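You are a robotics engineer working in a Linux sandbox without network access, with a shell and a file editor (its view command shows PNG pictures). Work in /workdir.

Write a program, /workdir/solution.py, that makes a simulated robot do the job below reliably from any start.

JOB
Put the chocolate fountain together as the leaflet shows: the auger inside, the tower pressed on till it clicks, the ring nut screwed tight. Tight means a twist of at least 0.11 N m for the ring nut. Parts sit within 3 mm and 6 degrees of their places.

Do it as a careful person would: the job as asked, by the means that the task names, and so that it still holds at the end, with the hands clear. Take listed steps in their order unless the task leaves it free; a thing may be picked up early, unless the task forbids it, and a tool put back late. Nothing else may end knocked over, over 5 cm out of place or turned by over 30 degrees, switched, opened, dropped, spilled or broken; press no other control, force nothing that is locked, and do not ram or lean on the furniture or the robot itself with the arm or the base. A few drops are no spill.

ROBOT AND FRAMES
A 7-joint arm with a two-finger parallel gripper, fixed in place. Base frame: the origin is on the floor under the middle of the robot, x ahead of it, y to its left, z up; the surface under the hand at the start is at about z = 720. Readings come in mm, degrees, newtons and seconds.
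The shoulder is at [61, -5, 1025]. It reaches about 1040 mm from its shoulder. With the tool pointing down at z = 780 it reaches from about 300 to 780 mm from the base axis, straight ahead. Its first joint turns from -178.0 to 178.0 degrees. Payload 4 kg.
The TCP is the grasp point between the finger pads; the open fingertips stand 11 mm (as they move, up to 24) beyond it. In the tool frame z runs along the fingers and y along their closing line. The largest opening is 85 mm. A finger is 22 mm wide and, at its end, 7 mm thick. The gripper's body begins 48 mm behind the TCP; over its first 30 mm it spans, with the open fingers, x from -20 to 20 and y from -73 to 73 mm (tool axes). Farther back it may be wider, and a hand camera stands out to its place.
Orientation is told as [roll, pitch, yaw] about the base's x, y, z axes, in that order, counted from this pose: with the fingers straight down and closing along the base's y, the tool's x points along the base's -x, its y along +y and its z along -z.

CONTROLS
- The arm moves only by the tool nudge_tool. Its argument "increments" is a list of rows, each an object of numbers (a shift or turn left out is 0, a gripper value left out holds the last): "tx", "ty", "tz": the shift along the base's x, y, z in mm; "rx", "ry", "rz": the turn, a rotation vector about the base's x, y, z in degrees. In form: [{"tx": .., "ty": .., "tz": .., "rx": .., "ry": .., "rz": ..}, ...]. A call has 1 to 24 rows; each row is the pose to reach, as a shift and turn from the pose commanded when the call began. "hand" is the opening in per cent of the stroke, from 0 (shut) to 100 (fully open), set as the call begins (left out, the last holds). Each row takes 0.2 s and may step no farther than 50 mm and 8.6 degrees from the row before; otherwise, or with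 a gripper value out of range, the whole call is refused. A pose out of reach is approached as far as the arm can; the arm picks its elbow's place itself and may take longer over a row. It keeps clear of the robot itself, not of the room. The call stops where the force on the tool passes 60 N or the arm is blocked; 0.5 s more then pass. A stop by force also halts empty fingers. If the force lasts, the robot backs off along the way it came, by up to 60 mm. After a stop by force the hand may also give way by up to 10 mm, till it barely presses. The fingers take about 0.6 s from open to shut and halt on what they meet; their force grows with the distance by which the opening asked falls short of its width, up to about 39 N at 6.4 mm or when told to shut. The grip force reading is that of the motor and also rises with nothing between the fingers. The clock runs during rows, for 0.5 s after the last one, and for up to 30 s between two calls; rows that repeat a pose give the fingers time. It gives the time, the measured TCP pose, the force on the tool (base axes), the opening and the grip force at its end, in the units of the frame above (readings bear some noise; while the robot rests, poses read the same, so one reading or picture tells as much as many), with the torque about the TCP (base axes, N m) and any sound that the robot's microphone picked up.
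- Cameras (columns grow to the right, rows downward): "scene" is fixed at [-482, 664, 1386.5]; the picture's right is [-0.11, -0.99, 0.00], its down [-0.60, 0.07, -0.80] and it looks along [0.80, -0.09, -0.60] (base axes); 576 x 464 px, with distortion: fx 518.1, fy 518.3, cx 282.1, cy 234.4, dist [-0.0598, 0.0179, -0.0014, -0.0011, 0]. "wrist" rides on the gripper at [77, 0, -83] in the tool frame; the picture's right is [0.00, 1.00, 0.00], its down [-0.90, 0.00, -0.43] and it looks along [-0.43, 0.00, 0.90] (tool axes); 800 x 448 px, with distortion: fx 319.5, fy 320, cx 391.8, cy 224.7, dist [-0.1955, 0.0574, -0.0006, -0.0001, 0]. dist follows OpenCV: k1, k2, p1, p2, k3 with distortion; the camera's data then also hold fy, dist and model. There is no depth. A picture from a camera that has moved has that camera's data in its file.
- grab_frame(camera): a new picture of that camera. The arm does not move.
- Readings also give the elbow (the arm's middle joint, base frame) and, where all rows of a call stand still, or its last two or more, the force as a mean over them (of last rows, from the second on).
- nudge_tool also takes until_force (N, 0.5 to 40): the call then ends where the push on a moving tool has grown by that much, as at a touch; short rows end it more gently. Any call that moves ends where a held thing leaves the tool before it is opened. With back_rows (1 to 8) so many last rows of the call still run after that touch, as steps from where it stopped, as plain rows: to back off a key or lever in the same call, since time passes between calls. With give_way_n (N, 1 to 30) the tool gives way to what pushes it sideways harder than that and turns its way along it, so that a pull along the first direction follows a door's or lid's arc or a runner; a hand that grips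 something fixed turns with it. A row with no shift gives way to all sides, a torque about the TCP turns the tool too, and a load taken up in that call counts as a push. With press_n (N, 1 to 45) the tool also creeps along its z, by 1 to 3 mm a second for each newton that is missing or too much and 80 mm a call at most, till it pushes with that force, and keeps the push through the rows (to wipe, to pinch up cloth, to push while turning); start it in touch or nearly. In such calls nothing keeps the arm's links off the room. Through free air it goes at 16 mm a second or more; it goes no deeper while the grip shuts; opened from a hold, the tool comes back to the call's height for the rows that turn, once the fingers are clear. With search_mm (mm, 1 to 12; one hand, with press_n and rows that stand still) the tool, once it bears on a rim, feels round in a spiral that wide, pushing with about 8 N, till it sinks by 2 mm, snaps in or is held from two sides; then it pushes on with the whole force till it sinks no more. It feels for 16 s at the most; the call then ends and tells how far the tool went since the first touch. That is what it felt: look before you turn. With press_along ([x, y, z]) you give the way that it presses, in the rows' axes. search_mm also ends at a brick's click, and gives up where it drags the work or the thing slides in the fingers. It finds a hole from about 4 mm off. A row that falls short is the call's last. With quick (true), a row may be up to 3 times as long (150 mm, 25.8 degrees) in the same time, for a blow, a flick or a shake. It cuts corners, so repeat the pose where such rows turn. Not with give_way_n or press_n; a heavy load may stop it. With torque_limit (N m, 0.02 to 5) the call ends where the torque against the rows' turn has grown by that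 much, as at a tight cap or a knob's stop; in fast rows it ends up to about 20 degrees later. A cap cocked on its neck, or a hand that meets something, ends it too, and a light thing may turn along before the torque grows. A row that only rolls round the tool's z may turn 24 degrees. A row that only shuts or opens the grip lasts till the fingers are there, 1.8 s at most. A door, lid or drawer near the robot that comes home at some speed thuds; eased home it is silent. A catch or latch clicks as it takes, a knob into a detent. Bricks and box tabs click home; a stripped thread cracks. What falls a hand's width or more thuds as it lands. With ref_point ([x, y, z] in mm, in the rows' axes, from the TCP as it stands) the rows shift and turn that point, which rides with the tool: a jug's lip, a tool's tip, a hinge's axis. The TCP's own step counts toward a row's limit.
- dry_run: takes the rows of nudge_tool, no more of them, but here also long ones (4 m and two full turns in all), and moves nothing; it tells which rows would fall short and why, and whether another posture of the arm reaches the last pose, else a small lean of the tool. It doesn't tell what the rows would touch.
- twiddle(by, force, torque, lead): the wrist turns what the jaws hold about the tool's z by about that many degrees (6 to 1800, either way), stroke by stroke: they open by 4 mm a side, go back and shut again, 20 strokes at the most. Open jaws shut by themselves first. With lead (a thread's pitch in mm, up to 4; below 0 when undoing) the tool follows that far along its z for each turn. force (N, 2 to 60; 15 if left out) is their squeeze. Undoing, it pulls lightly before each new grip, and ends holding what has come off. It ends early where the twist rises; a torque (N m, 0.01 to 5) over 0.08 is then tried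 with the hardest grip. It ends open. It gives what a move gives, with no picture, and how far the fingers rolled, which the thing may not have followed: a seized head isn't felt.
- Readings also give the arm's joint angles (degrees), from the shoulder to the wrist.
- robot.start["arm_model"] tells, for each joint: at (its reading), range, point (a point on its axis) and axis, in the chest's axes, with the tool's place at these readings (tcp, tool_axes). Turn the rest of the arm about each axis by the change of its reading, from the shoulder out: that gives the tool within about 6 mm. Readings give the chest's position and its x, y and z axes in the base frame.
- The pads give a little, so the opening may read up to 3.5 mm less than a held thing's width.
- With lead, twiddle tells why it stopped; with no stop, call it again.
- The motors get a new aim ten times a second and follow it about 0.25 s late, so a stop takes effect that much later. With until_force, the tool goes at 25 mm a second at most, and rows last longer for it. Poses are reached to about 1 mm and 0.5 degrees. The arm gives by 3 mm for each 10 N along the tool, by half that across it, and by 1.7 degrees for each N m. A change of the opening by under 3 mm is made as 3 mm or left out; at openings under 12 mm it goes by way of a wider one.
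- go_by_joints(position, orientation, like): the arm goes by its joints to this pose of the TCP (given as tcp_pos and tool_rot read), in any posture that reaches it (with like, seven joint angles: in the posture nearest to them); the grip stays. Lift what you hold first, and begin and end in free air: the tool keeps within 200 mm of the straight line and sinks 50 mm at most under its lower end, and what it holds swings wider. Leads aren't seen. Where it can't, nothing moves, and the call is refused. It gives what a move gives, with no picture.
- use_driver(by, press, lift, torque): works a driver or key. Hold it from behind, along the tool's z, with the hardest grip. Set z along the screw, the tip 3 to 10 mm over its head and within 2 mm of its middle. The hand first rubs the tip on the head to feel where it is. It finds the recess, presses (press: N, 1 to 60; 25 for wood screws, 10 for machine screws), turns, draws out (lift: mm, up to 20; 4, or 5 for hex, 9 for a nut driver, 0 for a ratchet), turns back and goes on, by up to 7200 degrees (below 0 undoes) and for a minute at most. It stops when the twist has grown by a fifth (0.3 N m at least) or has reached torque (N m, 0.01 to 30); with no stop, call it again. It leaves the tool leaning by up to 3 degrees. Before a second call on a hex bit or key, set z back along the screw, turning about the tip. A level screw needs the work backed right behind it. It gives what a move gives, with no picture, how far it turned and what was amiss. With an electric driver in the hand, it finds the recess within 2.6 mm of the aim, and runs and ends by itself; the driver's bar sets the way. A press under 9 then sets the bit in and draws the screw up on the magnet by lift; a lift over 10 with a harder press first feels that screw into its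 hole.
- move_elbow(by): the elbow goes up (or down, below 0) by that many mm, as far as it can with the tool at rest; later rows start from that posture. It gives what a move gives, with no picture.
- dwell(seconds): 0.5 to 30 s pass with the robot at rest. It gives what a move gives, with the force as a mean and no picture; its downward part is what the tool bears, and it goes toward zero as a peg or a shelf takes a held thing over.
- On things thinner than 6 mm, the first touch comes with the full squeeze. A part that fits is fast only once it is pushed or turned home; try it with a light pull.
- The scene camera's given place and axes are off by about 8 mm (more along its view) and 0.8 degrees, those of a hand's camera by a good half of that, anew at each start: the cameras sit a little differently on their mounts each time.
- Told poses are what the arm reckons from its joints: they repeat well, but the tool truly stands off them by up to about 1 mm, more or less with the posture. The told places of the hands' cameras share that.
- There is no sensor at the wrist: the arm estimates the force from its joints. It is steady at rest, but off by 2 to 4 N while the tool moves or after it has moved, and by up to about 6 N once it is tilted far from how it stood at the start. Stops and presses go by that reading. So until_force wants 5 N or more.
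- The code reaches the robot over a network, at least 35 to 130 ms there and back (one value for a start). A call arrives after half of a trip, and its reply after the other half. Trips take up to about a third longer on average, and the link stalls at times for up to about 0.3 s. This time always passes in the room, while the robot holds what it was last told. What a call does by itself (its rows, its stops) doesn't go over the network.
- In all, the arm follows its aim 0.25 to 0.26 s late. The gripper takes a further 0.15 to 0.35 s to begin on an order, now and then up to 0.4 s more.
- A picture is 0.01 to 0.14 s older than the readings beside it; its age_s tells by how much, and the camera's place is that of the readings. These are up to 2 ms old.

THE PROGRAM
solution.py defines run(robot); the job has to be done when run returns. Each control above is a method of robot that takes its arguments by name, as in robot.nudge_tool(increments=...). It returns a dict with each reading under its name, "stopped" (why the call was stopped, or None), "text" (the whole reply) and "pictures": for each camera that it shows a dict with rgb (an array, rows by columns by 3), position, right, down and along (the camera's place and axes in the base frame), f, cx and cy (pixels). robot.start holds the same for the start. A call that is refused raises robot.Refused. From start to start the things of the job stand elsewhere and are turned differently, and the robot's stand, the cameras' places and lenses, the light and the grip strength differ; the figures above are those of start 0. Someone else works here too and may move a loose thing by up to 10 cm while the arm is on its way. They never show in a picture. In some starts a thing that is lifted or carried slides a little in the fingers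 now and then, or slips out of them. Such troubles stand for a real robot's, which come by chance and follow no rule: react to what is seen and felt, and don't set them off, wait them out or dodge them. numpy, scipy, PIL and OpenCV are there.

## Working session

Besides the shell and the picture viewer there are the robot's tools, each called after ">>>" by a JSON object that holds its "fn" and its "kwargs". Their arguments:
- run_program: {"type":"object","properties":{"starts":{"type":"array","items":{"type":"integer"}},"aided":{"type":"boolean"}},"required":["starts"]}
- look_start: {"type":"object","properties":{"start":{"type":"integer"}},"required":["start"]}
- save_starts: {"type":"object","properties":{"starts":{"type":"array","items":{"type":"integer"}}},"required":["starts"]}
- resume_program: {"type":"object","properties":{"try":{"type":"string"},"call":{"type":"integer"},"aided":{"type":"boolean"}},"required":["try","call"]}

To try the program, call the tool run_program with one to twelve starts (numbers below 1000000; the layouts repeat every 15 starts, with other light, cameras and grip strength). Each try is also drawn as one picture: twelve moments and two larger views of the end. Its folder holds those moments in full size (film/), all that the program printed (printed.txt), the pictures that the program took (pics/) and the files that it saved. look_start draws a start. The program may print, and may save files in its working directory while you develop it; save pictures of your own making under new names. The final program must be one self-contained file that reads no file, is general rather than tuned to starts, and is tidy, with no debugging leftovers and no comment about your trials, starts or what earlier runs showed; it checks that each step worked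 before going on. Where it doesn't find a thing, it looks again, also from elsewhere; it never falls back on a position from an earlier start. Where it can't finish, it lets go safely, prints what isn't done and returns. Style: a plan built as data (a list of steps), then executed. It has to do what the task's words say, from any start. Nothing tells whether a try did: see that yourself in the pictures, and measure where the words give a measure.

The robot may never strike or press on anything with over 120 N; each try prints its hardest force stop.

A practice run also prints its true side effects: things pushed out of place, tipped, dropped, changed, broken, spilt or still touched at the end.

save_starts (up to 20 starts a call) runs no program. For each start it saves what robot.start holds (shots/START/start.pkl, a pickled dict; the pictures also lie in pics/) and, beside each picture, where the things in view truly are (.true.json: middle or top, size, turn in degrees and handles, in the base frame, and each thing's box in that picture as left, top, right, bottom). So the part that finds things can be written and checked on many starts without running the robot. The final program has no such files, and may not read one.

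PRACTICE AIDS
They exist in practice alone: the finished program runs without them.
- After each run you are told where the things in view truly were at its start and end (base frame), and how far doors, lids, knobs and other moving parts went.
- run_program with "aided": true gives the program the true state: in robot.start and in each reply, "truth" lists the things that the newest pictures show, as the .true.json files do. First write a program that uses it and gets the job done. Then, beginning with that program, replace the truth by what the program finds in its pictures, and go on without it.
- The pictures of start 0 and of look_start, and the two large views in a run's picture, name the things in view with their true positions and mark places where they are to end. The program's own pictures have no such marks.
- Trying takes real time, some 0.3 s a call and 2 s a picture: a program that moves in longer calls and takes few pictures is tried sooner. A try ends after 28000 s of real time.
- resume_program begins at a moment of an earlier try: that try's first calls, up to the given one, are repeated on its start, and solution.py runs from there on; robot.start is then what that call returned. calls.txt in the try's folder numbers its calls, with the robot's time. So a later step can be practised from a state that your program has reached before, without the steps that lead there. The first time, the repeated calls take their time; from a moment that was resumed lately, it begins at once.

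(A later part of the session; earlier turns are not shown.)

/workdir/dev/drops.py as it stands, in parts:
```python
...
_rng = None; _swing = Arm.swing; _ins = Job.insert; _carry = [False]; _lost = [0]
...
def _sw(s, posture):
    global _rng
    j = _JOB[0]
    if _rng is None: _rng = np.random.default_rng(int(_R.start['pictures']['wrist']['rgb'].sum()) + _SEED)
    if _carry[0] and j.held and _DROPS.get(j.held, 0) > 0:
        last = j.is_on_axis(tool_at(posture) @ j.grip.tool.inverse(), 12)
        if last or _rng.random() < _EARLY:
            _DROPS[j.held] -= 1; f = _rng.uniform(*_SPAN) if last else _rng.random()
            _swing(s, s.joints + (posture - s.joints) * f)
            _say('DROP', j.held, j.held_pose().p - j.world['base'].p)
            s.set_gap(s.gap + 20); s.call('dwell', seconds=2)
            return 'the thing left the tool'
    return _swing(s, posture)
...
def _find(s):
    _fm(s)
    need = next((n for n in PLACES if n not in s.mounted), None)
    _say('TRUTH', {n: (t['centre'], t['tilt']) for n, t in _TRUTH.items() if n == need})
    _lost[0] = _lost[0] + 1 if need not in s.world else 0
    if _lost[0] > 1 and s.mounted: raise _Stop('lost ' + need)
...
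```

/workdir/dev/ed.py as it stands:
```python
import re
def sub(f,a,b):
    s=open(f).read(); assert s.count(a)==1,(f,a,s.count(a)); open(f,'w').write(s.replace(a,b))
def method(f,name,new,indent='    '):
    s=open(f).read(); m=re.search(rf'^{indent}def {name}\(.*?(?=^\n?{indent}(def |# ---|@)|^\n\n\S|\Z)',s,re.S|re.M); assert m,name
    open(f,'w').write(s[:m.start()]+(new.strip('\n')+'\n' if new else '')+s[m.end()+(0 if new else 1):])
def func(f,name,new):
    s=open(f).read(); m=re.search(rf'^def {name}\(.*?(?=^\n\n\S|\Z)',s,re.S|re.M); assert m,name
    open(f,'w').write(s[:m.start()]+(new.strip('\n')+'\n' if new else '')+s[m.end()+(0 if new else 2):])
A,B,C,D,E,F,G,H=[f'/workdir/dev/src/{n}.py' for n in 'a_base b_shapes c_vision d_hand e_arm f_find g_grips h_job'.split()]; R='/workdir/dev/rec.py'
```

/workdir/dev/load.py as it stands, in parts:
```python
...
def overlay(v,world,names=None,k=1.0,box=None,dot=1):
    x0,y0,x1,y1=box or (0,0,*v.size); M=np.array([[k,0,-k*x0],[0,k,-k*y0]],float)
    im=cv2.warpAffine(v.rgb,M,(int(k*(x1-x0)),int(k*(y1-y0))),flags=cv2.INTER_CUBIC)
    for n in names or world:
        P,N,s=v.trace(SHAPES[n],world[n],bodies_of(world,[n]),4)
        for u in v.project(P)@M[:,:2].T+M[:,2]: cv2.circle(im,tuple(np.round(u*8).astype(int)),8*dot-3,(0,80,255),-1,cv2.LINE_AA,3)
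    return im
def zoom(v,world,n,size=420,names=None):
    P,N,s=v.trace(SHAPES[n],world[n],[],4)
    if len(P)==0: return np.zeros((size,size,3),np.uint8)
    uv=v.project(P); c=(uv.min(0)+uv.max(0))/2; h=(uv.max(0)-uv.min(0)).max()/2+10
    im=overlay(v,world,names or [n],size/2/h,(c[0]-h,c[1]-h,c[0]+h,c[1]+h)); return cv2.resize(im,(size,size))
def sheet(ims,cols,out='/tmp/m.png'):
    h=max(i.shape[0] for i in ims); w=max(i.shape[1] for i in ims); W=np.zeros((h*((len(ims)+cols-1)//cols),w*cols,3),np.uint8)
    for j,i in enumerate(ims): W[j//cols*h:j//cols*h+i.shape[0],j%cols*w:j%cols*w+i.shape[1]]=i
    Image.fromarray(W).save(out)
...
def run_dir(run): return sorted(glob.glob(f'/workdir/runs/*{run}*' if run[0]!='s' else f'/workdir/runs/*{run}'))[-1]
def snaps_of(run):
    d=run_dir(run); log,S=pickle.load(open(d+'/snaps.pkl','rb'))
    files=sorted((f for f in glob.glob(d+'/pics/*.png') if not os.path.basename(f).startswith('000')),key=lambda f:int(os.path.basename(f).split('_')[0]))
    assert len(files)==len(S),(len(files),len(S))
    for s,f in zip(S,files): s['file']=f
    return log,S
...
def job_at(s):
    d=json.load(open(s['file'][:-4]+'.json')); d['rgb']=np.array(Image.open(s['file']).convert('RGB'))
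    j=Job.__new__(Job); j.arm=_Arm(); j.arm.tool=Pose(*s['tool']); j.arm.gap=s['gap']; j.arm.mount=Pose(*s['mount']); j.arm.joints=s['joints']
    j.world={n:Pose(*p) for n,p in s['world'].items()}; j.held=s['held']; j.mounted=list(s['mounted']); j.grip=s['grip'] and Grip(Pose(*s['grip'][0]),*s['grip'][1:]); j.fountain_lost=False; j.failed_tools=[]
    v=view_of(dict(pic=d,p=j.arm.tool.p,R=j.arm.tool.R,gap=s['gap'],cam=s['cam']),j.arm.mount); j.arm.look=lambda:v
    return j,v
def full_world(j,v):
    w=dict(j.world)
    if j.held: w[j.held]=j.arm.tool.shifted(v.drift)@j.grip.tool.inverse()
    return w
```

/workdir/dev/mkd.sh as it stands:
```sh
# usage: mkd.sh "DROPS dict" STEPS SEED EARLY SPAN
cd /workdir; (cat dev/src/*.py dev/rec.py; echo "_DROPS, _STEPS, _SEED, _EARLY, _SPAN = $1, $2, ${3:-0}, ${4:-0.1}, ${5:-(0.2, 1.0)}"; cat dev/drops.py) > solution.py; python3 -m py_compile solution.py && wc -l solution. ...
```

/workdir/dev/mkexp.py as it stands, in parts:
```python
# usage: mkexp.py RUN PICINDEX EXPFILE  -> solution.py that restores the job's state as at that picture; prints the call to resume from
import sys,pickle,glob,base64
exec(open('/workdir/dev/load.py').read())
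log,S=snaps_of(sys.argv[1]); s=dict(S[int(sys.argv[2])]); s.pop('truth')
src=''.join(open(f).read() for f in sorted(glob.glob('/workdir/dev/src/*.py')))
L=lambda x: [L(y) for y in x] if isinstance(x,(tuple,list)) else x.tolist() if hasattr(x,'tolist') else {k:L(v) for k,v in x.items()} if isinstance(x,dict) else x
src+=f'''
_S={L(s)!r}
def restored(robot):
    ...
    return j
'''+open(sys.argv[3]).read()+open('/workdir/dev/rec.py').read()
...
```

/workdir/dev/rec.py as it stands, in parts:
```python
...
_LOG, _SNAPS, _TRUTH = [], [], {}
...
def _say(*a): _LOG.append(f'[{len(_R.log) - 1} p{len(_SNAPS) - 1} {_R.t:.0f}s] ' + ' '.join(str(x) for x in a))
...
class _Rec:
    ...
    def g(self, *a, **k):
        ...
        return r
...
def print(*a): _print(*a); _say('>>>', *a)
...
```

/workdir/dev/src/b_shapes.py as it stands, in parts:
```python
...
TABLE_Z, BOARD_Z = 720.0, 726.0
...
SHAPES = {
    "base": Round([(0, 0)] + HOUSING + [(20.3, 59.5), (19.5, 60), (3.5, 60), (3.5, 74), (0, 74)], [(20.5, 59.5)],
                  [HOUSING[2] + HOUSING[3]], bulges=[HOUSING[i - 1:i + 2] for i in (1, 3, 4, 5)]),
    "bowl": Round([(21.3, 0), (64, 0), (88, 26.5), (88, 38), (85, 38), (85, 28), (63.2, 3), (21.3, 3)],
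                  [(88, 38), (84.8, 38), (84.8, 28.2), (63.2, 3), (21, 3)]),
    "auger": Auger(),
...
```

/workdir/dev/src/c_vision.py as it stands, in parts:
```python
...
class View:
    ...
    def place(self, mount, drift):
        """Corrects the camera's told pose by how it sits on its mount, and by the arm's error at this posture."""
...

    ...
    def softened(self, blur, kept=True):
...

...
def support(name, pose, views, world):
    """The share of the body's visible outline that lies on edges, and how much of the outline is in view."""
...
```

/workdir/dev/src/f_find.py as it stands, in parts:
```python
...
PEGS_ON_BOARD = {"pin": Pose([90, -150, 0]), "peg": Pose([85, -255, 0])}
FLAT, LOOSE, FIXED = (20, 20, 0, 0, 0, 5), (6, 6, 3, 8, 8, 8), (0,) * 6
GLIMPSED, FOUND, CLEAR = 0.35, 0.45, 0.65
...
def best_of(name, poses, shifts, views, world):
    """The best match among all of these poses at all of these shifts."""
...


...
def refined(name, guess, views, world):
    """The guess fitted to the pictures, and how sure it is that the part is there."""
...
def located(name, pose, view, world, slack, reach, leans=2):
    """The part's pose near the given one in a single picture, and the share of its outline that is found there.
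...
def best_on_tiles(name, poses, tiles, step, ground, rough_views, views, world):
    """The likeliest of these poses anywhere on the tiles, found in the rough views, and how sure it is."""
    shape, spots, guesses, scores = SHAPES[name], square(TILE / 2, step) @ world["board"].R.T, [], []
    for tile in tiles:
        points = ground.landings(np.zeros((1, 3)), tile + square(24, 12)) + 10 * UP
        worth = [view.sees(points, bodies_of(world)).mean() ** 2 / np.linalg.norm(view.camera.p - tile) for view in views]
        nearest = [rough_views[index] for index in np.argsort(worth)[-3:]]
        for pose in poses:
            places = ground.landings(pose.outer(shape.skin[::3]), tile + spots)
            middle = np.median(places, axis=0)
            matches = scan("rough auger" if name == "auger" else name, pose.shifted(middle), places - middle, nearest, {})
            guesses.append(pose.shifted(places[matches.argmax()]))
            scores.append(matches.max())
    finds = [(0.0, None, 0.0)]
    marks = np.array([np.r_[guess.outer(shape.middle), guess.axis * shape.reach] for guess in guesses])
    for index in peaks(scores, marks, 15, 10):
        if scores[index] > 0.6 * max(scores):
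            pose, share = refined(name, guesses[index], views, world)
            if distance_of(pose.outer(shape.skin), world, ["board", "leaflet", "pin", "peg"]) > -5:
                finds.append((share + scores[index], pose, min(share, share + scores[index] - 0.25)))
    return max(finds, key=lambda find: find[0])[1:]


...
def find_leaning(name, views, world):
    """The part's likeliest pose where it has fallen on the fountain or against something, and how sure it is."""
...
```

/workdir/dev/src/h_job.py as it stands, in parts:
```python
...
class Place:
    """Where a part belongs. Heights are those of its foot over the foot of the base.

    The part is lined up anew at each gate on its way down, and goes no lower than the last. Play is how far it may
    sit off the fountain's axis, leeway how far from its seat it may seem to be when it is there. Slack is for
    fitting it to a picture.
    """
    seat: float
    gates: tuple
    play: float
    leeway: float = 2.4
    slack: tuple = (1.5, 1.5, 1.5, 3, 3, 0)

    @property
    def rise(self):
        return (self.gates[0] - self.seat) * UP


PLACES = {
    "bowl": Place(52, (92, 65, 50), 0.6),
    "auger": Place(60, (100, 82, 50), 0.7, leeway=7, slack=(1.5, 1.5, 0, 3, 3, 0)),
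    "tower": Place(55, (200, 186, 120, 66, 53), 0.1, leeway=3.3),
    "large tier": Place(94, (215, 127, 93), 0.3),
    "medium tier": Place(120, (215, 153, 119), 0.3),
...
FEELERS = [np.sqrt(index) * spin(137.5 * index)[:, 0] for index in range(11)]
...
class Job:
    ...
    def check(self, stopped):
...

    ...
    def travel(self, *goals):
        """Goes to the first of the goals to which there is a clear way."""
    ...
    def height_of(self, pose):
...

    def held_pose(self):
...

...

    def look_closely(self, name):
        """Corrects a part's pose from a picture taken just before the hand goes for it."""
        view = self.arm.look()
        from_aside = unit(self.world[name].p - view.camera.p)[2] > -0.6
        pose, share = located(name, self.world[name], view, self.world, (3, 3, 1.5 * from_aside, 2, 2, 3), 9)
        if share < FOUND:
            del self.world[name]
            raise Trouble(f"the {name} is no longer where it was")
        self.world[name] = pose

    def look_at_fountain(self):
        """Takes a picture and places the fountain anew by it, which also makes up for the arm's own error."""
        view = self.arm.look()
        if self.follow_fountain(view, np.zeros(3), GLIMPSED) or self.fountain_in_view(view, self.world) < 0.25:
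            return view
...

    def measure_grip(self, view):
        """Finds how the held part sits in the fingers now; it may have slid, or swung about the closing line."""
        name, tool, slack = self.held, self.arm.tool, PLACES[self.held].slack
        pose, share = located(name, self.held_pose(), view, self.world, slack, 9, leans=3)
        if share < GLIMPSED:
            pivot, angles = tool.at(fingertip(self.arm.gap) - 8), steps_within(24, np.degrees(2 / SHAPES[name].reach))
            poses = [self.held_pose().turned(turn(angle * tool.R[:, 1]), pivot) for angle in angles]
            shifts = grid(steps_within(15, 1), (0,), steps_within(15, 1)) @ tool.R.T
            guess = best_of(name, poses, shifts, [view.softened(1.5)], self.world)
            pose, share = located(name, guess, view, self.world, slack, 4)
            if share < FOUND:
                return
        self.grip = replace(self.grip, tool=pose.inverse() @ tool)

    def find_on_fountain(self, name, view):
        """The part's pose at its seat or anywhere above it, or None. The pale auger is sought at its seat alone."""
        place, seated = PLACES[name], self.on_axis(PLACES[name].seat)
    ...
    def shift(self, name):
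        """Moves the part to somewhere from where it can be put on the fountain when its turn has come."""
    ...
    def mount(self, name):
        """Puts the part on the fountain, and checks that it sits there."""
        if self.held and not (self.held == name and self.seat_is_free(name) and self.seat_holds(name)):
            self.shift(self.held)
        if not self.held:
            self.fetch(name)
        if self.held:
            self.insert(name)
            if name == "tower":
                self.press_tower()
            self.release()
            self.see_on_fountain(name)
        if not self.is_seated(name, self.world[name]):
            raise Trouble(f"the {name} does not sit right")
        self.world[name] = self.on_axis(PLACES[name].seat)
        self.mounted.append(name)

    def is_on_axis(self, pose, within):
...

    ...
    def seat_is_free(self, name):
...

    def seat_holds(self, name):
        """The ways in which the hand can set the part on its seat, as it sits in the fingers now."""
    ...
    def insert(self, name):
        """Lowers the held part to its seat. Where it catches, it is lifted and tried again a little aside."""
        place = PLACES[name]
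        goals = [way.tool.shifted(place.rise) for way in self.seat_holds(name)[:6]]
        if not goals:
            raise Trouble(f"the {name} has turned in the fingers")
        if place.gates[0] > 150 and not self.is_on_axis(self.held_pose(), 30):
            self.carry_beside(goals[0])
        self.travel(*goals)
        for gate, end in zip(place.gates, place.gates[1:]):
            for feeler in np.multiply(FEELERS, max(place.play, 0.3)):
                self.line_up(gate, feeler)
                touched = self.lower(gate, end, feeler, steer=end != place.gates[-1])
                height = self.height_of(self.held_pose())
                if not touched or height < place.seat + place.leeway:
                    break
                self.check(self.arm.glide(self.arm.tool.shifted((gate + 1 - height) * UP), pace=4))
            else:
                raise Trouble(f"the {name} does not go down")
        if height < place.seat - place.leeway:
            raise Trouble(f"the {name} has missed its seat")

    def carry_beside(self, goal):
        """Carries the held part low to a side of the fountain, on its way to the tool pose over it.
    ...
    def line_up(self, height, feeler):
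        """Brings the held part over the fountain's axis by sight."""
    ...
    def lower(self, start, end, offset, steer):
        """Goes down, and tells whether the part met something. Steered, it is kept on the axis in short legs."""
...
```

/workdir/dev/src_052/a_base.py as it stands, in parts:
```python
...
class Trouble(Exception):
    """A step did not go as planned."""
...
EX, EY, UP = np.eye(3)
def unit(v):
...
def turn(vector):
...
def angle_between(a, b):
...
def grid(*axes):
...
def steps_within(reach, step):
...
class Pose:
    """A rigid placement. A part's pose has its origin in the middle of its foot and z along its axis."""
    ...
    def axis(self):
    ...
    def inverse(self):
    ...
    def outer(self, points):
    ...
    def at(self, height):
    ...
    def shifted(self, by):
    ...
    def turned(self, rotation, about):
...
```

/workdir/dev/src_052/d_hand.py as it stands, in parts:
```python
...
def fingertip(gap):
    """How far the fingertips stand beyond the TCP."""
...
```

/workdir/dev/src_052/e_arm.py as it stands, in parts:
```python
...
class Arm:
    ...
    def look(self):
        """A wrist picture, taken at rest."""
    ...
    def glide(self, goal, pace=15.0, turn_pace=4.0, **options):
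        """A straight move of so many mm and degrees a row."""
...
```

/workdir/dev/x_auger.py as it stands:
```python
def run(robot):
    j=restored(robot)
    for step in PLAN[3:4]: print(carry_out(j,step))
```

```bash
cd /workdir; export OMP_NUM_THREADS=1 OPENBLAS_NUM_THREADS=1; cut -c1-170 runs/053_start66/log.txt | head -40; python3 dev/mkexp.py 052_start67 23 dev/x_auger.py
```

```text
[13 p3 221s] REFUSED go_by_joints it found no way there; nothing moved
[26 p4 250s] REFUSED go_by_joints it found no way there; nothing moved
[65 p13 376s] SEARCHED {'auger': ([381.0, 502.0, 816.0], 74)}
[65 p13 376s] TAKE auger cost 59 lean 10 open 43 [ 52.  60.   0.  45.  -5.  83. -45.]
[69 p14 386s]   close look 0.60 [-4.4 -1.1 -5.6] 5.6deg ERR [-6.3  1.  -1.5] tilt 69/70
[75 p15 395s]   grip [-0.3  0.1 -0.6] 0.5deg sup 0.44 at [19.9 -0.2 94.4] tilt 69.0 ERR [-5.9  0.2 -0.8] tilt 69/70
[75 p15 395s]   gap 20.3
[79 p16 404s]   grip [ 7.2 -8.9 38.6] 21.8deg sup 0.94 at [39.1 -7.5 91.7] tilt 21.5 ERR [ 15.   -1.1 -20.7] tilt 22/1
[86 p17 411s]   grip [-0.6  2.8 -0.3] 1.7deg sup 0.52 at [-2.1 -2.7 99.4] tilt 1.4 ERR [  6.7  -2.8 -25. ] tilt 1/22
[93 p18 416s]   grip [-0.1  1.4  0.1] 0.4deg sup 0.44 at [ -0.5  -1.9 100.1] tilt 0.5 ERR [  6.1  -5.8 -24.2] tilt 0/21
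[99 p18 422s]   lower [ -0.2   0.2 100. ] -> [-0.   0.3 82.6] F [-3.   0.3 -0.3]
[101 p19 424s]   grip [1.8 6.7 2. ] 6.9deg sup 0.88 at [-0.3 -6.4 83.1] tilt 6.9 ERR [  5.8  -5.2 -24.7] tilt 7/21
[106 p20 428s]   grip [0.9 0.1 0.8] 0.9deg sup 0.38 at [ 0.9 -0.9 81.8] tilt 1.0 ERR [  6.4  -1.9 -24.5] tilt 1/23
[109 p20 434s]   lower [ 0.1  0.3 81.7] -> [-0.6  0.3 49.9] F [-2.2 -1.8 -0.1]
[109 p20 434s] >>> stand the auger on the shaft: the auger has missed its seat
[113 p21 439s]   grip [5.7 7.3 4.2] 6.6deg sup 0.74 at [  1.1 -10.6 100.6] tilt 6.6 ERR [  2.7  -8.2 -25.1] tilt 7/24
[120 p22 445s]   grip [-0.1  0.2 -0.1] 0.3deg sup 0.77 at [ -0.1  -0.7 100.1] tilt 0.3 ERR [  0.6  -6.2 -26.1] tilt 0/31
[127 p22 452s]   lower [-0.1 -0.8 99.8] -> [ 0.9  0.7 81.3] F [-1.7 -1.5 -0.1]
[129 p23 453s]   grip [-0.2 -0.1 -0.2] 0.2deg sup 0.78 at [ 0.9  1.2 81.6] tilt 0.6 ERR [  0.8  -5.1 -25.5] tilt 1/31
[131 p23 458s]   lower [-0.4  0.1 82. ] -> [-0.7 -0.6 50.5] F [-1.7 -0.3 -0.3]
[131 p23 458s] >>> stand the auger on the shaft: the auger has missed its seat
[135 p24 463s]   grip [-0.2  0.2 -0.2] 0.1deg sup 0.78 at [ -0.5  -0.4 100.1] tilt 0.3 ERR [ -1.2  -5.7 -26.1] tilt 0/31
[137 p24 465s]   lower [ -0.5  -0.4 100.1] -> [ 0.6  1.5 83.3] F [-3.4 -0.6 -1.2]
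[139 p25 466s]   grip [ 0.2 -0.4  0.2] 0.3deg sup 0.80 at [ 0.9  1.8 83.3] tilt 0.7 ERR [ -0.4  -5.6 -25.9] tilt 1/31
[145 p25 475s]   lower [ 0.3 -0.3 82. ] -> [-0.1  0.2 50.1] F [-3.3 -1.8  0.2]
[145 p25 475s] >>> stand the auger on the shaft: the auger has missed its seat
[149 p26 480s]   grip [-0.1 -0.3 -0.1] 0.2deg sup 0.78 at [ -0.4   0.5 100.4] tilt 0.2 ERR [ -1.   -5.4 -25.8] tilt 0/31
[156 p26 486s]   lower [ -0.    0.5 100.4] -> [-0.6  0.6 82.4] F [-1.9 -0.2  0.2]
[158 p27 487s]   grip [-0.3  0.2 -0.2] 0.1deg sup 0.76 at [-0.7  0.9 82.8] tilt 0.2 ERR [ -1.4  -5.  -25.5] tilt 0/31
[164 p27 496s]   lower [-0.1  0.6 82.9] -> [ 0.1  0.3 49.7] F [-2.6 -0.1 -0.9]
[164 p27 496s] >>> stand the auger on the shaft: the auger has missed its seat
[168 p28 501s]   grip [-0.1 -0.2 -0. ] 0.1deg sup 0.78 at [-0.1  0.4 99.8] tilt 0.3 ERR [ -1.   -5.6 -25.3] tilt 0/31
[170 p28 503s]   lower [-0.1  0.4 99.8] -> [ 0.9  0.6 82.6] F [-2.  -0.2  0.3]
[172 p29 504s]   grip [ 0.5 -0.1  0.3] 0.1deg sup 0.79 at [ 1.1  0.6 82.2] tilt 0.6 ERR [ -1.1  -5.5 -25.8] tilt 1/30
[175 p29 510s]   lower [ 0.  -0.5 81.7] -> [-0.2 -0.8 50.3] F [-5.   0.1  0.9]
[175 p29 510s] >>> stand the auger on the shaft: the auger has missed its seat
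[179 p30 515s]   grip [-0.1  0.1 -0.1] 0.1deg sup 0.77 at [ -0.9  -0.4 100. ] tilt 0.3 ERR [ -1.5  -5.8 -26.1] tilt 0/30
[186 p30 522s]   lower [ 0.6  0.2 99.7] -> [-0.5  0.8 82.4] F [-2.3 -0.5  0. ]
[188 p31 523s]   grip [ 0.  -0.3  0. ] 0.2deg sup 0.80 at [-0.5  1.3 82.4] tilt 0.5 ERR [ -1.2  -5.1 -25.9] tilt 0/31
[194 p31 531s]   lower [ 0.3 -0.7 82.3] -> [-0.6 -0.  49.7] F [-1.1 -1.2  0.6]
resume /workdir/runs/052_start67 call 105
```

>>> {"fn": "resume_program", "kwargs": {"try": "052_start67", "call": 105, "aided": true}}

```text
start 67: the program ran to its end; ended at 1406 s after 389 calls; force stops 0; side effects: none; picture: runs/054_start67/film.png
truly, at the start (base frame, mm): crown middle [59.0, 618.0, 729.0], turned 78.0 degrees; fountain bowl middle [283.0, 672.0, 745.0], turned -45.0 degrees; auger middle [566.0, 453.0, 787.0], turned -45.0 degrees; large tier middle [554.0, 284.0, 739.0], turned -133.0 degrees; medium tier middle [251.0, 520.0, 739.0], turned -45.0 degrees; small tier middle [391.0, 353.0, 739.0], turned -35.0 degrees; fountain tower middle [656.0, 504.0, 742.0], turned 47.0 degrees; ring nut middle [313.0, 405.0, 737.0], turned -53.0 degrees
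truly, at the end (base frame, mm): crown middle [59.0, 618.0, 729.0], turned 78.0 degrees; fountain bowl middle [428.0, 527.0, 797.0], turned -69.0 degrees; auger middle [466.0, 513.0, 842.0], turned -28.0 degrees; large tier middle [554.0, 284.0, 739.0], turned -133.0 degrees; medium tier middle [251.0, 520.0, 739.0], turned -45.0 degrees; small tier middle [391.0, 353.0, 739.0], turned -35.0 degrees; fountain tower middle [656.0, 504.0, 742.0], turned 47.0 degrees; ring nut middle [313.0, 405.0, 737.0], turned -53.0 degrees; fountain base middle [428.0, 527.0, 763.0], turned -45.0 degrees; chocolate fountain kit board middle [396.0, 495.0, 730.0], turned -45.0 degrees; chocolate fountain leaflet middle [652.0, 704.0, 853.0], turned -43.0 degrees
stand the auger on the shaft: the auger is not to be seen
stand the auger on the shaft: the auger is not to be seen
stand the auger on the shaft: the auger is not to be seen
stand the auger on the shaft: the auger is not to be seen
stand the auger on the shaft: the auger is not to be seen
stand the auger on the shaft: the auger is not to be seen
stand the auger on the shaft: the auger is not to be seen
False
```

```bash
cd /workdir; cut -c1-170 runs/054_start67/log.txt | head -30
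```

```text
[55 p17 367s] SEARCHED {'auger': False}
[59 p18 376s]   SEAT auger None  ERR [-1.5 -0.2  0.6] tilt 0/0
[59 p18 376s] >>> stand the auger on the shaft: the auger is not to be seen
[109 p34 538s] SEARCHED {'auger': False}
[112 p35 545s]   SEAT auger None  ERR [-1.7 -0.4  0.7] tilt 0/0
[112 p35 545s] >>> stand the auger on the shaft: the auger is not to be seen
[162 p51 706s] SEARCHED {'auger': False}
[166 p52 715s]   SEAT auger None  ERR [-1.6 -0.2  0.7] tilt 0/0
[166 p52 715s] >>> stand the auger on the shaft: the auger is not to be seen
[216 p68 880s] SEARCHED {'auger': False}
[220 p69 889s]   SEAT auger None  ERR [-1.4 -0.   0.8] tilt 0/0
[220 p69 889s] >>> stand the auger on the shaft: the auger is not to be seen
[270 p85 1054s] SEARCHED {'auger': False}
[274 p86 1065s]   SEAT auger None  ERR [-1.6 -0.4  0.6] tilt 0/0
[274 p86 1065s] >>> stand the auger on the shaft: the auger is not to be seen
[330 p104 1240s] SEARCHED {'auger': False}
[334 p105 1250s]   SEAT auger None  ERR [-1.9 -0.3  0.5] tilt 0/0
[334 p105 1250s] >>> stand the auger on the shaft: the auger is not to be seen
[384 p121 1396s] SEARCHED {'auger': False}
[388 p122 1404s]   SEAT auger None  ERR [-1.5 -0.2  0.7] tilt 0/0
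[388 p122 1404s] >>> stand the auger on the shaft: the auger is not to be seen
[389 p122 1406s] >>> False
[389 p122 1406s] CPU 592 s
```

```bash
cd /workdir; export OMP_NUM_THREADS=1 OPENBLAS_NUM_THREADS=1; cat > /tmp/t.py <<'EOF'
exec(open('/workdir/dev/load.py').read())
d=run_dir('053_start66'); log,S=pickle.load(open(d+'/snaps.pkl','rb')); files=sorted(glob.glob(d+'/pics/*.png'),key=lambda f:int(os.path.basename(f).split('_')[0]))[-len(S):]
for s,f in zip(S,files): s['file']=f
ims=[]
for k in (14,15,16):
    j,v=job_at(S[k]); w=full_world(j,v); ims.append(overlay(v,w,['auger'],1.1,(200,60,600,448))); print(support('auger',w['auger'],[v],w), angle_between(w['auger'].axis,v.camera.p-w['auger'].at(61)))
log,S=snaps_of('054_start67') if 0 else (None,None)
d=run_dir('054_start67'); log,S=pickle.load(open(d+'/snaps.pkl','rb')); files=sorted(glob.glob(d+'/pics/*.png'),key=lambda f:int(os.path.basename(f).split('_')[0]))[-len(S):]
for s,f in zip(S,files): s['file']=f
JV=[job_at(s) for s in S[1:19]]; W=JV[-1][0].world; p,s=refined('auger',Pose([465,513,781]),[v for _,v in JV],W); print(p.p,p.tilt,s,[(k+1,round(float(support('auger',p,[v],W)[0]),2)) for k,(_,v) in enumerate(JV) if support('auger',p,[v],W)[1]>0.3])
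for k in (9,10,11): ims.append(zoom(JV[k-1][1],{**W,'auger':p},'auger',427))
sheet(ims,3)
EOF
python3 /tmp/t.py 2>&1 | grep -v Warn
```

```text
(np.float64(0.37331977844667846), np.float64(1.0)) 32.14996733315152
(np.float64(0.3531772581959148), np.float64(0.7699530516431925)) 21.499208533274345
(np.float64(0.2811489685178852), np.float64(0.7746478873239436)) 21.750265660289514
[465.13 512.8  781.56] 0.23165379947855907 0.5042906634054424 [(1, 0.31), (2, 0.55), (3, 0.51), (4, 0.52), (5, 0.53), (7, 0.31), (8, 0.63), (9, 0.54), (10, 0.61), (11, 0.56), (14, 0.49), (18, 0.5)]
```

View /tmp/m.png

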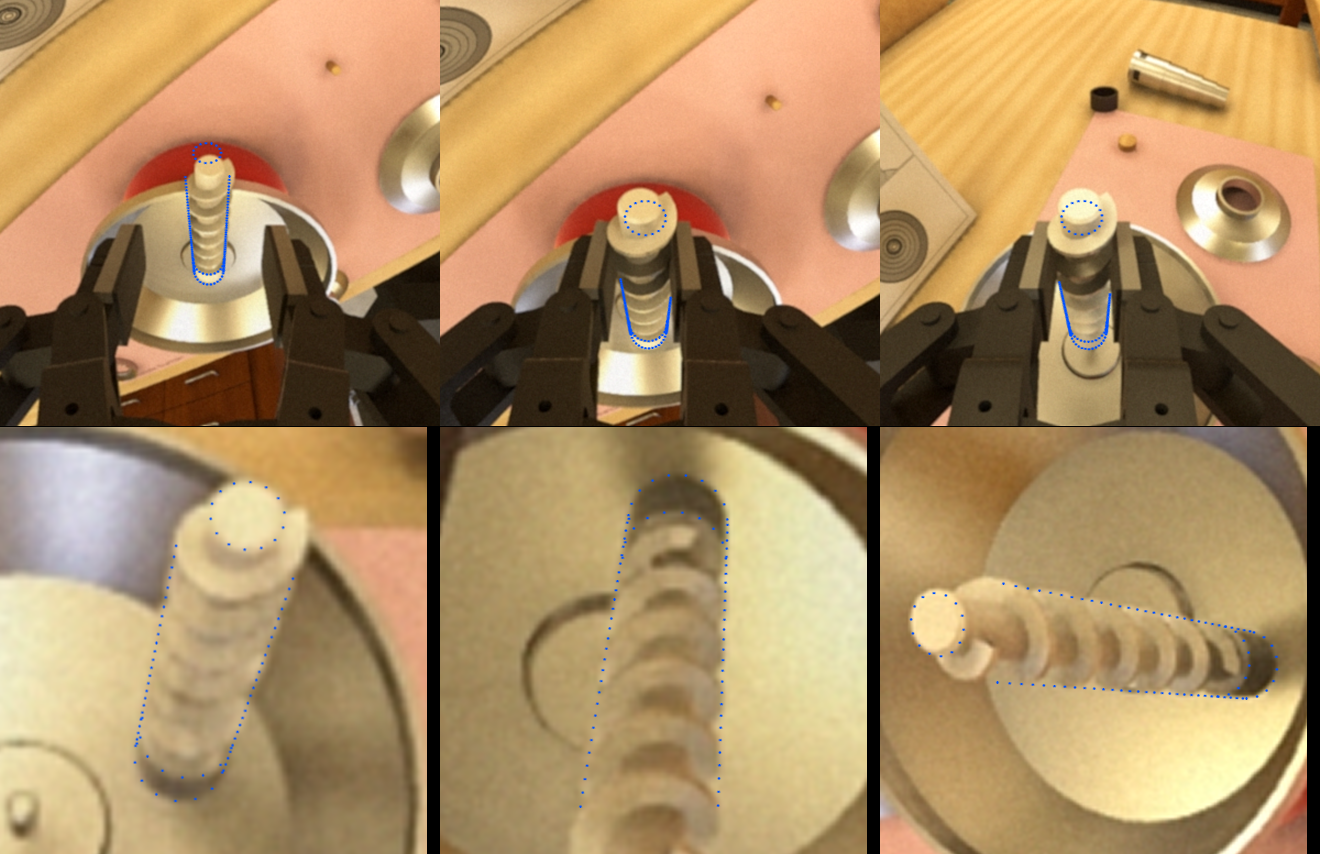

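```bash
cd /workdir; export OMP_NUM_THREADS=1 OPENBLAS_NUM_THREADS=1; python3 - <<'EOF'
s=open('/workdir/dev/load.py').read()
s=s.replace("    assert len(files)==len(S),(len(files),len(S))\n","    files=files[len(files)-len(S):]\n"); open('/workdir/dev/load.py','w').write(s)
EOF
cat > /tmp/t.py <<'EOF'
exec(open('/workdir/dev/load.py').read())
log,S=snaps_of('054_start67'); JV=[job_at(s) for s in S[1:19]]; W=JV[-1][0].world; V=[v for _,v in JV]
_r=refined
def refined(n,g,views,w):
    p,s=_r(n,g,views,w); print('  ',(g.outer(SHAPES[n].middle)-[466,513,842]).round(),round(g.tilt),'->',(p.outer(SHAPES[n].middle)-[466,513,842]).round(),round(p.tilt),'%.2f'%s); return p,s
_p=peaks
def peaks(sc,m,a,c):
    r=_p(sc,m,a,c); print([round(float(sc[i]),2) for i in r]); return r
print(find_leaning('auger',V[:11],W)[1])
EOF
python3 /tmp/t.py 2>&1 | grep -v Warn
```

```text
[0.32, 0.31, 0.29, 0.28, 0.27, 0.27, 0.26, 0.26, 0.26, 0.26]
   [185. -17. -31.] 41 -> [188. -20. -34.] 37 0.30
   [187. -20. -37.] 131 -> [181. -19. -46.] 129 0.27
   [196. -34. -35.] 49 -> [187. -26. -45.] 51 0.28
   [190. -29. -25.] 33 -> [194. -28. -27.] 31 0.26
   [196. -29. -16.] 25 -> [193. -29. -13.] 31 0.23
   [185. -23. -24.] 41 -> [189. -22. -28.] 36 0.25
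   [179. -17. -27.] 147 -> [169.   3. -63.] 148 0.26
   [176. -14. -18.] 16 -> [177. -11. -17.] 17 0.20
   [182. -14. -22.] 25 -> [184. -18. -24.] 28 0.24
   [187. -20. -17.] 155 -> [194. -27. -26.] 151 0.24
0.3032558474884547
```

```bash
cd /workdir; export OMP_NUM_THREADS=1 OPENBLAS_NUM_THREADS=1; cat > /tmp/e.py <<'EOF'
exec(open('/workdir/dev/ed.py').read())
sub(F,'''    for index in peaks(scores, marks, 15, 10):
        if scores[index] > 0.6 * max(scores):
''','''    for index in set(peaks(scores, marks, 15, 8) + peaks(scores, marks[:, :3], 50, 6)):
        if scores[index] > min(0.6 * max(scores), max(scores) - 0.2 * (step > 3)):
''')
sub(F,"finds.append((share + scores[index], pose,","finds.append((2 * share + scores[index], pose,")
EOF
python3 /tmp/e.py; python3 /tmp/t.py 2>&1 | grep -v Warn
```

```text
[0.32, 0.31, 0.29, 0.28, 0.27, 0.27, 0.26, 0.26]
[0.32, 0.2, 0.18, 0.18, 0.17, 0.16]
   [190. -29. -25.] 33 -> [194. -28. -27.] 31 0.26
   [196. -29. -16.] 25 -> [193. -29. -13.] 31 0.23
   [ 56. -14.  20.] 33 -> [54. -8. 22.] 31 0.16
   [145. -12. -62.] 131 -> [156. -20. -47.] 134 0.24
   [-3.  0.  0.] 0 -> [-1. -0.  1.] 0 0.51
   [185. -23. -24.] 41 -> [189. -22. -28.] 36 0.24
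   [ 173. -119.  -55.] 16 -> [ 172. -119.  -57.] 15 0.30
   [176. -14. -18.] 16 -> [177. -11. -17.] 17 0.20
   [165.  31. -29.] 172 -> [168.  25. -22.] 170 0.23
   [179. -17. -27.] 147 -> [169.   3. -63.] 148 0.26
   [185. -17. -31.] 41 -> [188. -20. -34.] 37 0.30
   [196. -34. -35.] 49 -> [187. -26. -45.] 51 0.28
   [187. -20. -37.] 131 -> [181. -19. -46.] 129 0.27
0.4344504371727874
```

```bash
cd /workdir; export OMP_NUM_THREADS=1 OPENBLAS_NUM_THREADS=1; cat > /tmp/e.py <<'EOF'
exec(open('/workdir/dev/ed.py').read())
sub(F,"if scores[index] > min(0.6 * max(scores), max(scores) - 0.2 * (step > 3)):","if scores[index] > 0.45 * max(scores):")
method(H,'measure_grip','''
    def measure_grip(self, view):
        """Finds how the held part sits in the fingers now; it may have slid, or swung about the closing line."""
        name, tool = self.held, self.arm.tool
        slack = SNUG if abs(self.grip.tool.axis[2]) < 0.7 else PLACES[name].slack
        pose, share = located(name, self.held_pose(), view, self.world, slack, 9, leans=3)
        if share < GLIMPSED and name != "auger":
            pivot, angles = tool.at(fingertip(self.arm.gap) - 8), steps_within(24, np.degrees(2 / SHAPES[name].reach))
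            poses = [self.held_pose().turned(turn(angle * tool.R[:, 1]), pivot) for angle in angles]
            shifts = grid(steps_within(15, 1), (0,), steps_within(15, 1)) @ tool.R.T
            guess = best_of(name, poses, shifts, [view.softened(1.5)], self.world)
            pose, share = located(name, guess, view, self.world, slack, 4)
            share -= FOUND - GLIMPSED
        if share >= GLIMPSED:
            self.grip = replace(self.grip, tool=pose.inverse() @ tool)
''')
sub(H,"    slack: tuple = (1.5, 1.5, 1.5, 3, 3, 0)\n","    slack: tuple = SNUG\n")
sub(F,"FLAT, LOOSE, FIXED = (20, 20, 0, 0, 0, 5), (6, 6, 3, 8, 8, 8), (0,) * 6","FLAT, LOOSE, SNUG, FIXED = (20, 20, 0, 0, 0, 5), (6, 6, 3, 8, 8, 8), (1.5, 1.5, 1.5, 3, 3, 0), (0,) * 6")
EOF
python3 /tmp/e.py; cat > /tmp/t.py <<'EOF'
exec(open('/workdir/dev/load.py').read())
log,S=snaps_of('053_start66'); g=None
for k in (15,16):
    j,v=job_at(S[k]); 
    if g: j.grip=g
    for _ in range(2):
        j.measure_grip(v); p=j.held_pose(); t=S[k]['truth']['auger']; print(p.outer(SHAPES['auger'].middle)-t['centre'],p.tilt,t['tilt'],support('auger',p,[v],j.world))
    g=j.grip
j,v=job_at(S[14]); t=S[14]['truth']['auger']; p=j.world['auger']; print(p.outer(SHAPES['auger'].middle)-t['centre'],p.tilt)
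for sl in ((3,3,0,2,2,3),(3,3,1.5,2,2,3),(1.5,1.5,1.5,2,2,2)):
    q,s=located('auger',p,v,j.world,sl,9); print(q.outer(SHAPES['auger'].middle)-t['centre'],q.tilt,s)
EOF
python3 /tmp/t.py 2>&1 | grep -v Warn
```

```text
[-1.39  1.26  0.54] 70.50709973353187 70 (np.float64(0.5400827695054861), np.float64(0.759090909090909))
[-1.18  1.35  0.82] 70.38464566521458 70 (np.float64(0.5508461977680102), np.float64(0.7636363636363637))
[-1.24  2.04 -1.23] 1.1749245485540363 1 (np.float64(0.39804496946331225), np.float64(0.759090909090909))
[-1.47  2.13 -0.78] 0.998227694181202 1 (np.float64(0.4022012719220236), np.float64(0.7545454545454545))
[-0.1   2.56 -1.49] 74.28346386903335
[-6.33  1.01 -1.49] 68.73627138625177 0.6023690052083387
[-1.46  1.65  0.59] 70.34279774041892 0.6516233048096131
[-1.45  1.65  0.6 ] 70.33731920010575 0.6516203474414938
```

```bash
cd /workdir; export OMP_NUM_THREADS=1 OPENBLAS_NUM_THREADS=1; cat > /tmp/e.py <<'EOF'
exec(open('/workdir/dev/ed.py').read())
method(H,'look_closely','''
    def look_closely(self, name):
        """Corrects a part's pose from a picture taken just before the hand goes for it.

        Its height is left alone where it lies on the level and is seen from above.
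        """
        view, pose = self.arm.look(), self.world[name]
        raised_up = pose.outer(SHAPES[name].skin)[:, 2].min() > BOARD_Z + 5
        height_slack = 1.5 if raised_up or unit(pose.p - view.camera.p)[2] > -0.6 else 0
        self.world[name], share = located(name, pose, view, self.world, (3, 3, height_slack, 2, 2, 3), 9)
        if share < FOUND:
            del self.world[name]
            raise Trouble(f"the {name} is no longer where it was")
''')
sub(H,'''        if self.held and not (self.held == name and self.seat_is_free(name) and self.seat_holds(name)):
            self.shift(self.held)
''','''        if self.held and (self.held != name or self.failed_tools or not self.seat_is_free(name) or not self.seat_holds(name)):
            self.shift(self.held)
''')
sub(H,'''            else:
                raise Trouble(f"the {name} does not go down")
        if height < place.seat - place.leeway:
            raise Trouble(f"the {name} has missed its seat")
''','''            else:
                break
        if abs(height - place.seat) > place.leeway:
            self.failed_tools.append(self.arm.tool)
            raise Trouble(f"the {name} does not go onto its seat")
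''')
EOF
python3 /tmp/e.py; sed -n '/def insert/,/def carry_beside/p' dev/src/h_job.py
```

```text
    def insert(self, name):
        """Lowers the held part to its seat. Where it catches, it is lifted and tried again a little aside."""
        place = PLACES[name]
        goals = [way.tool.shifted(place.rise) for way in self.seat_holds(name)[:6]]
        if not goals:
            raise Trouble(f"the {name} has turned in the fingers")
        if place.gates[0] > 150 and not self.is_on_axis(self.held_pose(), 30):
            self.carry_beside(goals[0])
        self.travel(*goals)
        for gate, end in zip(place.gates, place.gates[1:]):
            for feeler in np.multiply(FEELERS, max(place.play, 0.3)):
                self.line_up(gate, feeler)
                touched = self.lower(gate, end, feeler, steer=end != place.gates[-1])
                height = self.height_of(self.held_pose())
                if not touched or height < place.seat + place.leeway:
                    break
                self.check(self.arm.glide(self.arm.tool.shifted((gate + 1 - height) * UP), pace=4))
            else:
                break
        if abs(height - place.seat) > place.leeway:
            self.failed_tools.append(self.arm.tool)
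            raise Trouble(f"the {name} does not go onto its seat")

    def carry_beside(self, goal):
```

```bash
cd /workdir; export OMP_NUM_THREADS=1 OPENBLAS_NUM_THREADS=1; cat > /tmp/e.py <<'EOF'
exec(open('/workdir/dev/ed.py').read())
method(H,'insert','''
    def insert(self, name):
        """Brings the held part over the fountain and lowers it to its seat."""
        place = PLACES[name]
        goals = [way.tool.shifted(place.rise) for way in self.seat_holds(name)[:6]]
        if not goals:
            raise Trouble(f"the {name} has turned in the fingers")
        if place.gates[0] > 150 and not self.is_on_axis(self.held_pose(), 30):
            self.carry_beside(goals[0])
        self.travel(*goals)
        for gate, end in zip(place.gates, place.gates[1:]):
            if not self.pass_gate(place, gate, end):
                self.failed_tools.append(self.arm.tool)
                raise Trouble(f"the {name} does not go onto its seat")

    def pass_gate(self, place, gate, end):
        """Takes the held part from a gate to the next. Where it catches, it is lifted and tried a little aside."""
        for feeler in np.multiply(FEELERS, max(place.play, 0.3)):
            self.line_up(gate, feeler)
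            touched = self.lower(gate, end, feeler, steer=end != place.gates[-1])
            height = self.height_of(self.held_pose())
            if not touched or height < place.seat + place.leeway:
                return height > place.seat - place.leeway
            self.check(self.arm.glide(self.arm.tool.shifted((gate + 1 - height) * UP), pace=4))
        return False
''')
s=open('/workdir/dev/drops.py').read()
s=s.replace("        if last or _rng.random() < _EARLY:","        if last or _rng.random() < _EARLY and (j.held != 'auger' or s.tool.p[2] > 0):")
s=s.replace("_rng.uniform(*_SPAN) if last else _rng.random()","_rng.uniform(*_SPAN) if last else _rng.uniform(0.3, 1)")
s=s.replace("_say('TRUTH', {n: (t['centre'], t['tilt']) for n, t in _TRUTH.items() if n == need})","_say('TRUTH', {n: (t['centre'], t['tilt']) for n, t in _TRUTH.items() if n == need or n == 'auger' and need == 'tower'})")
open('/workdir/dev/drops.py','w').write(s)
EOF
python3 /tmp/e.py; sh dev/mkd.sh "{'auger':1,'tower':1}" 6 2 0.0 "(0.1,0.9)"
```

```text
1988 solution.py
```

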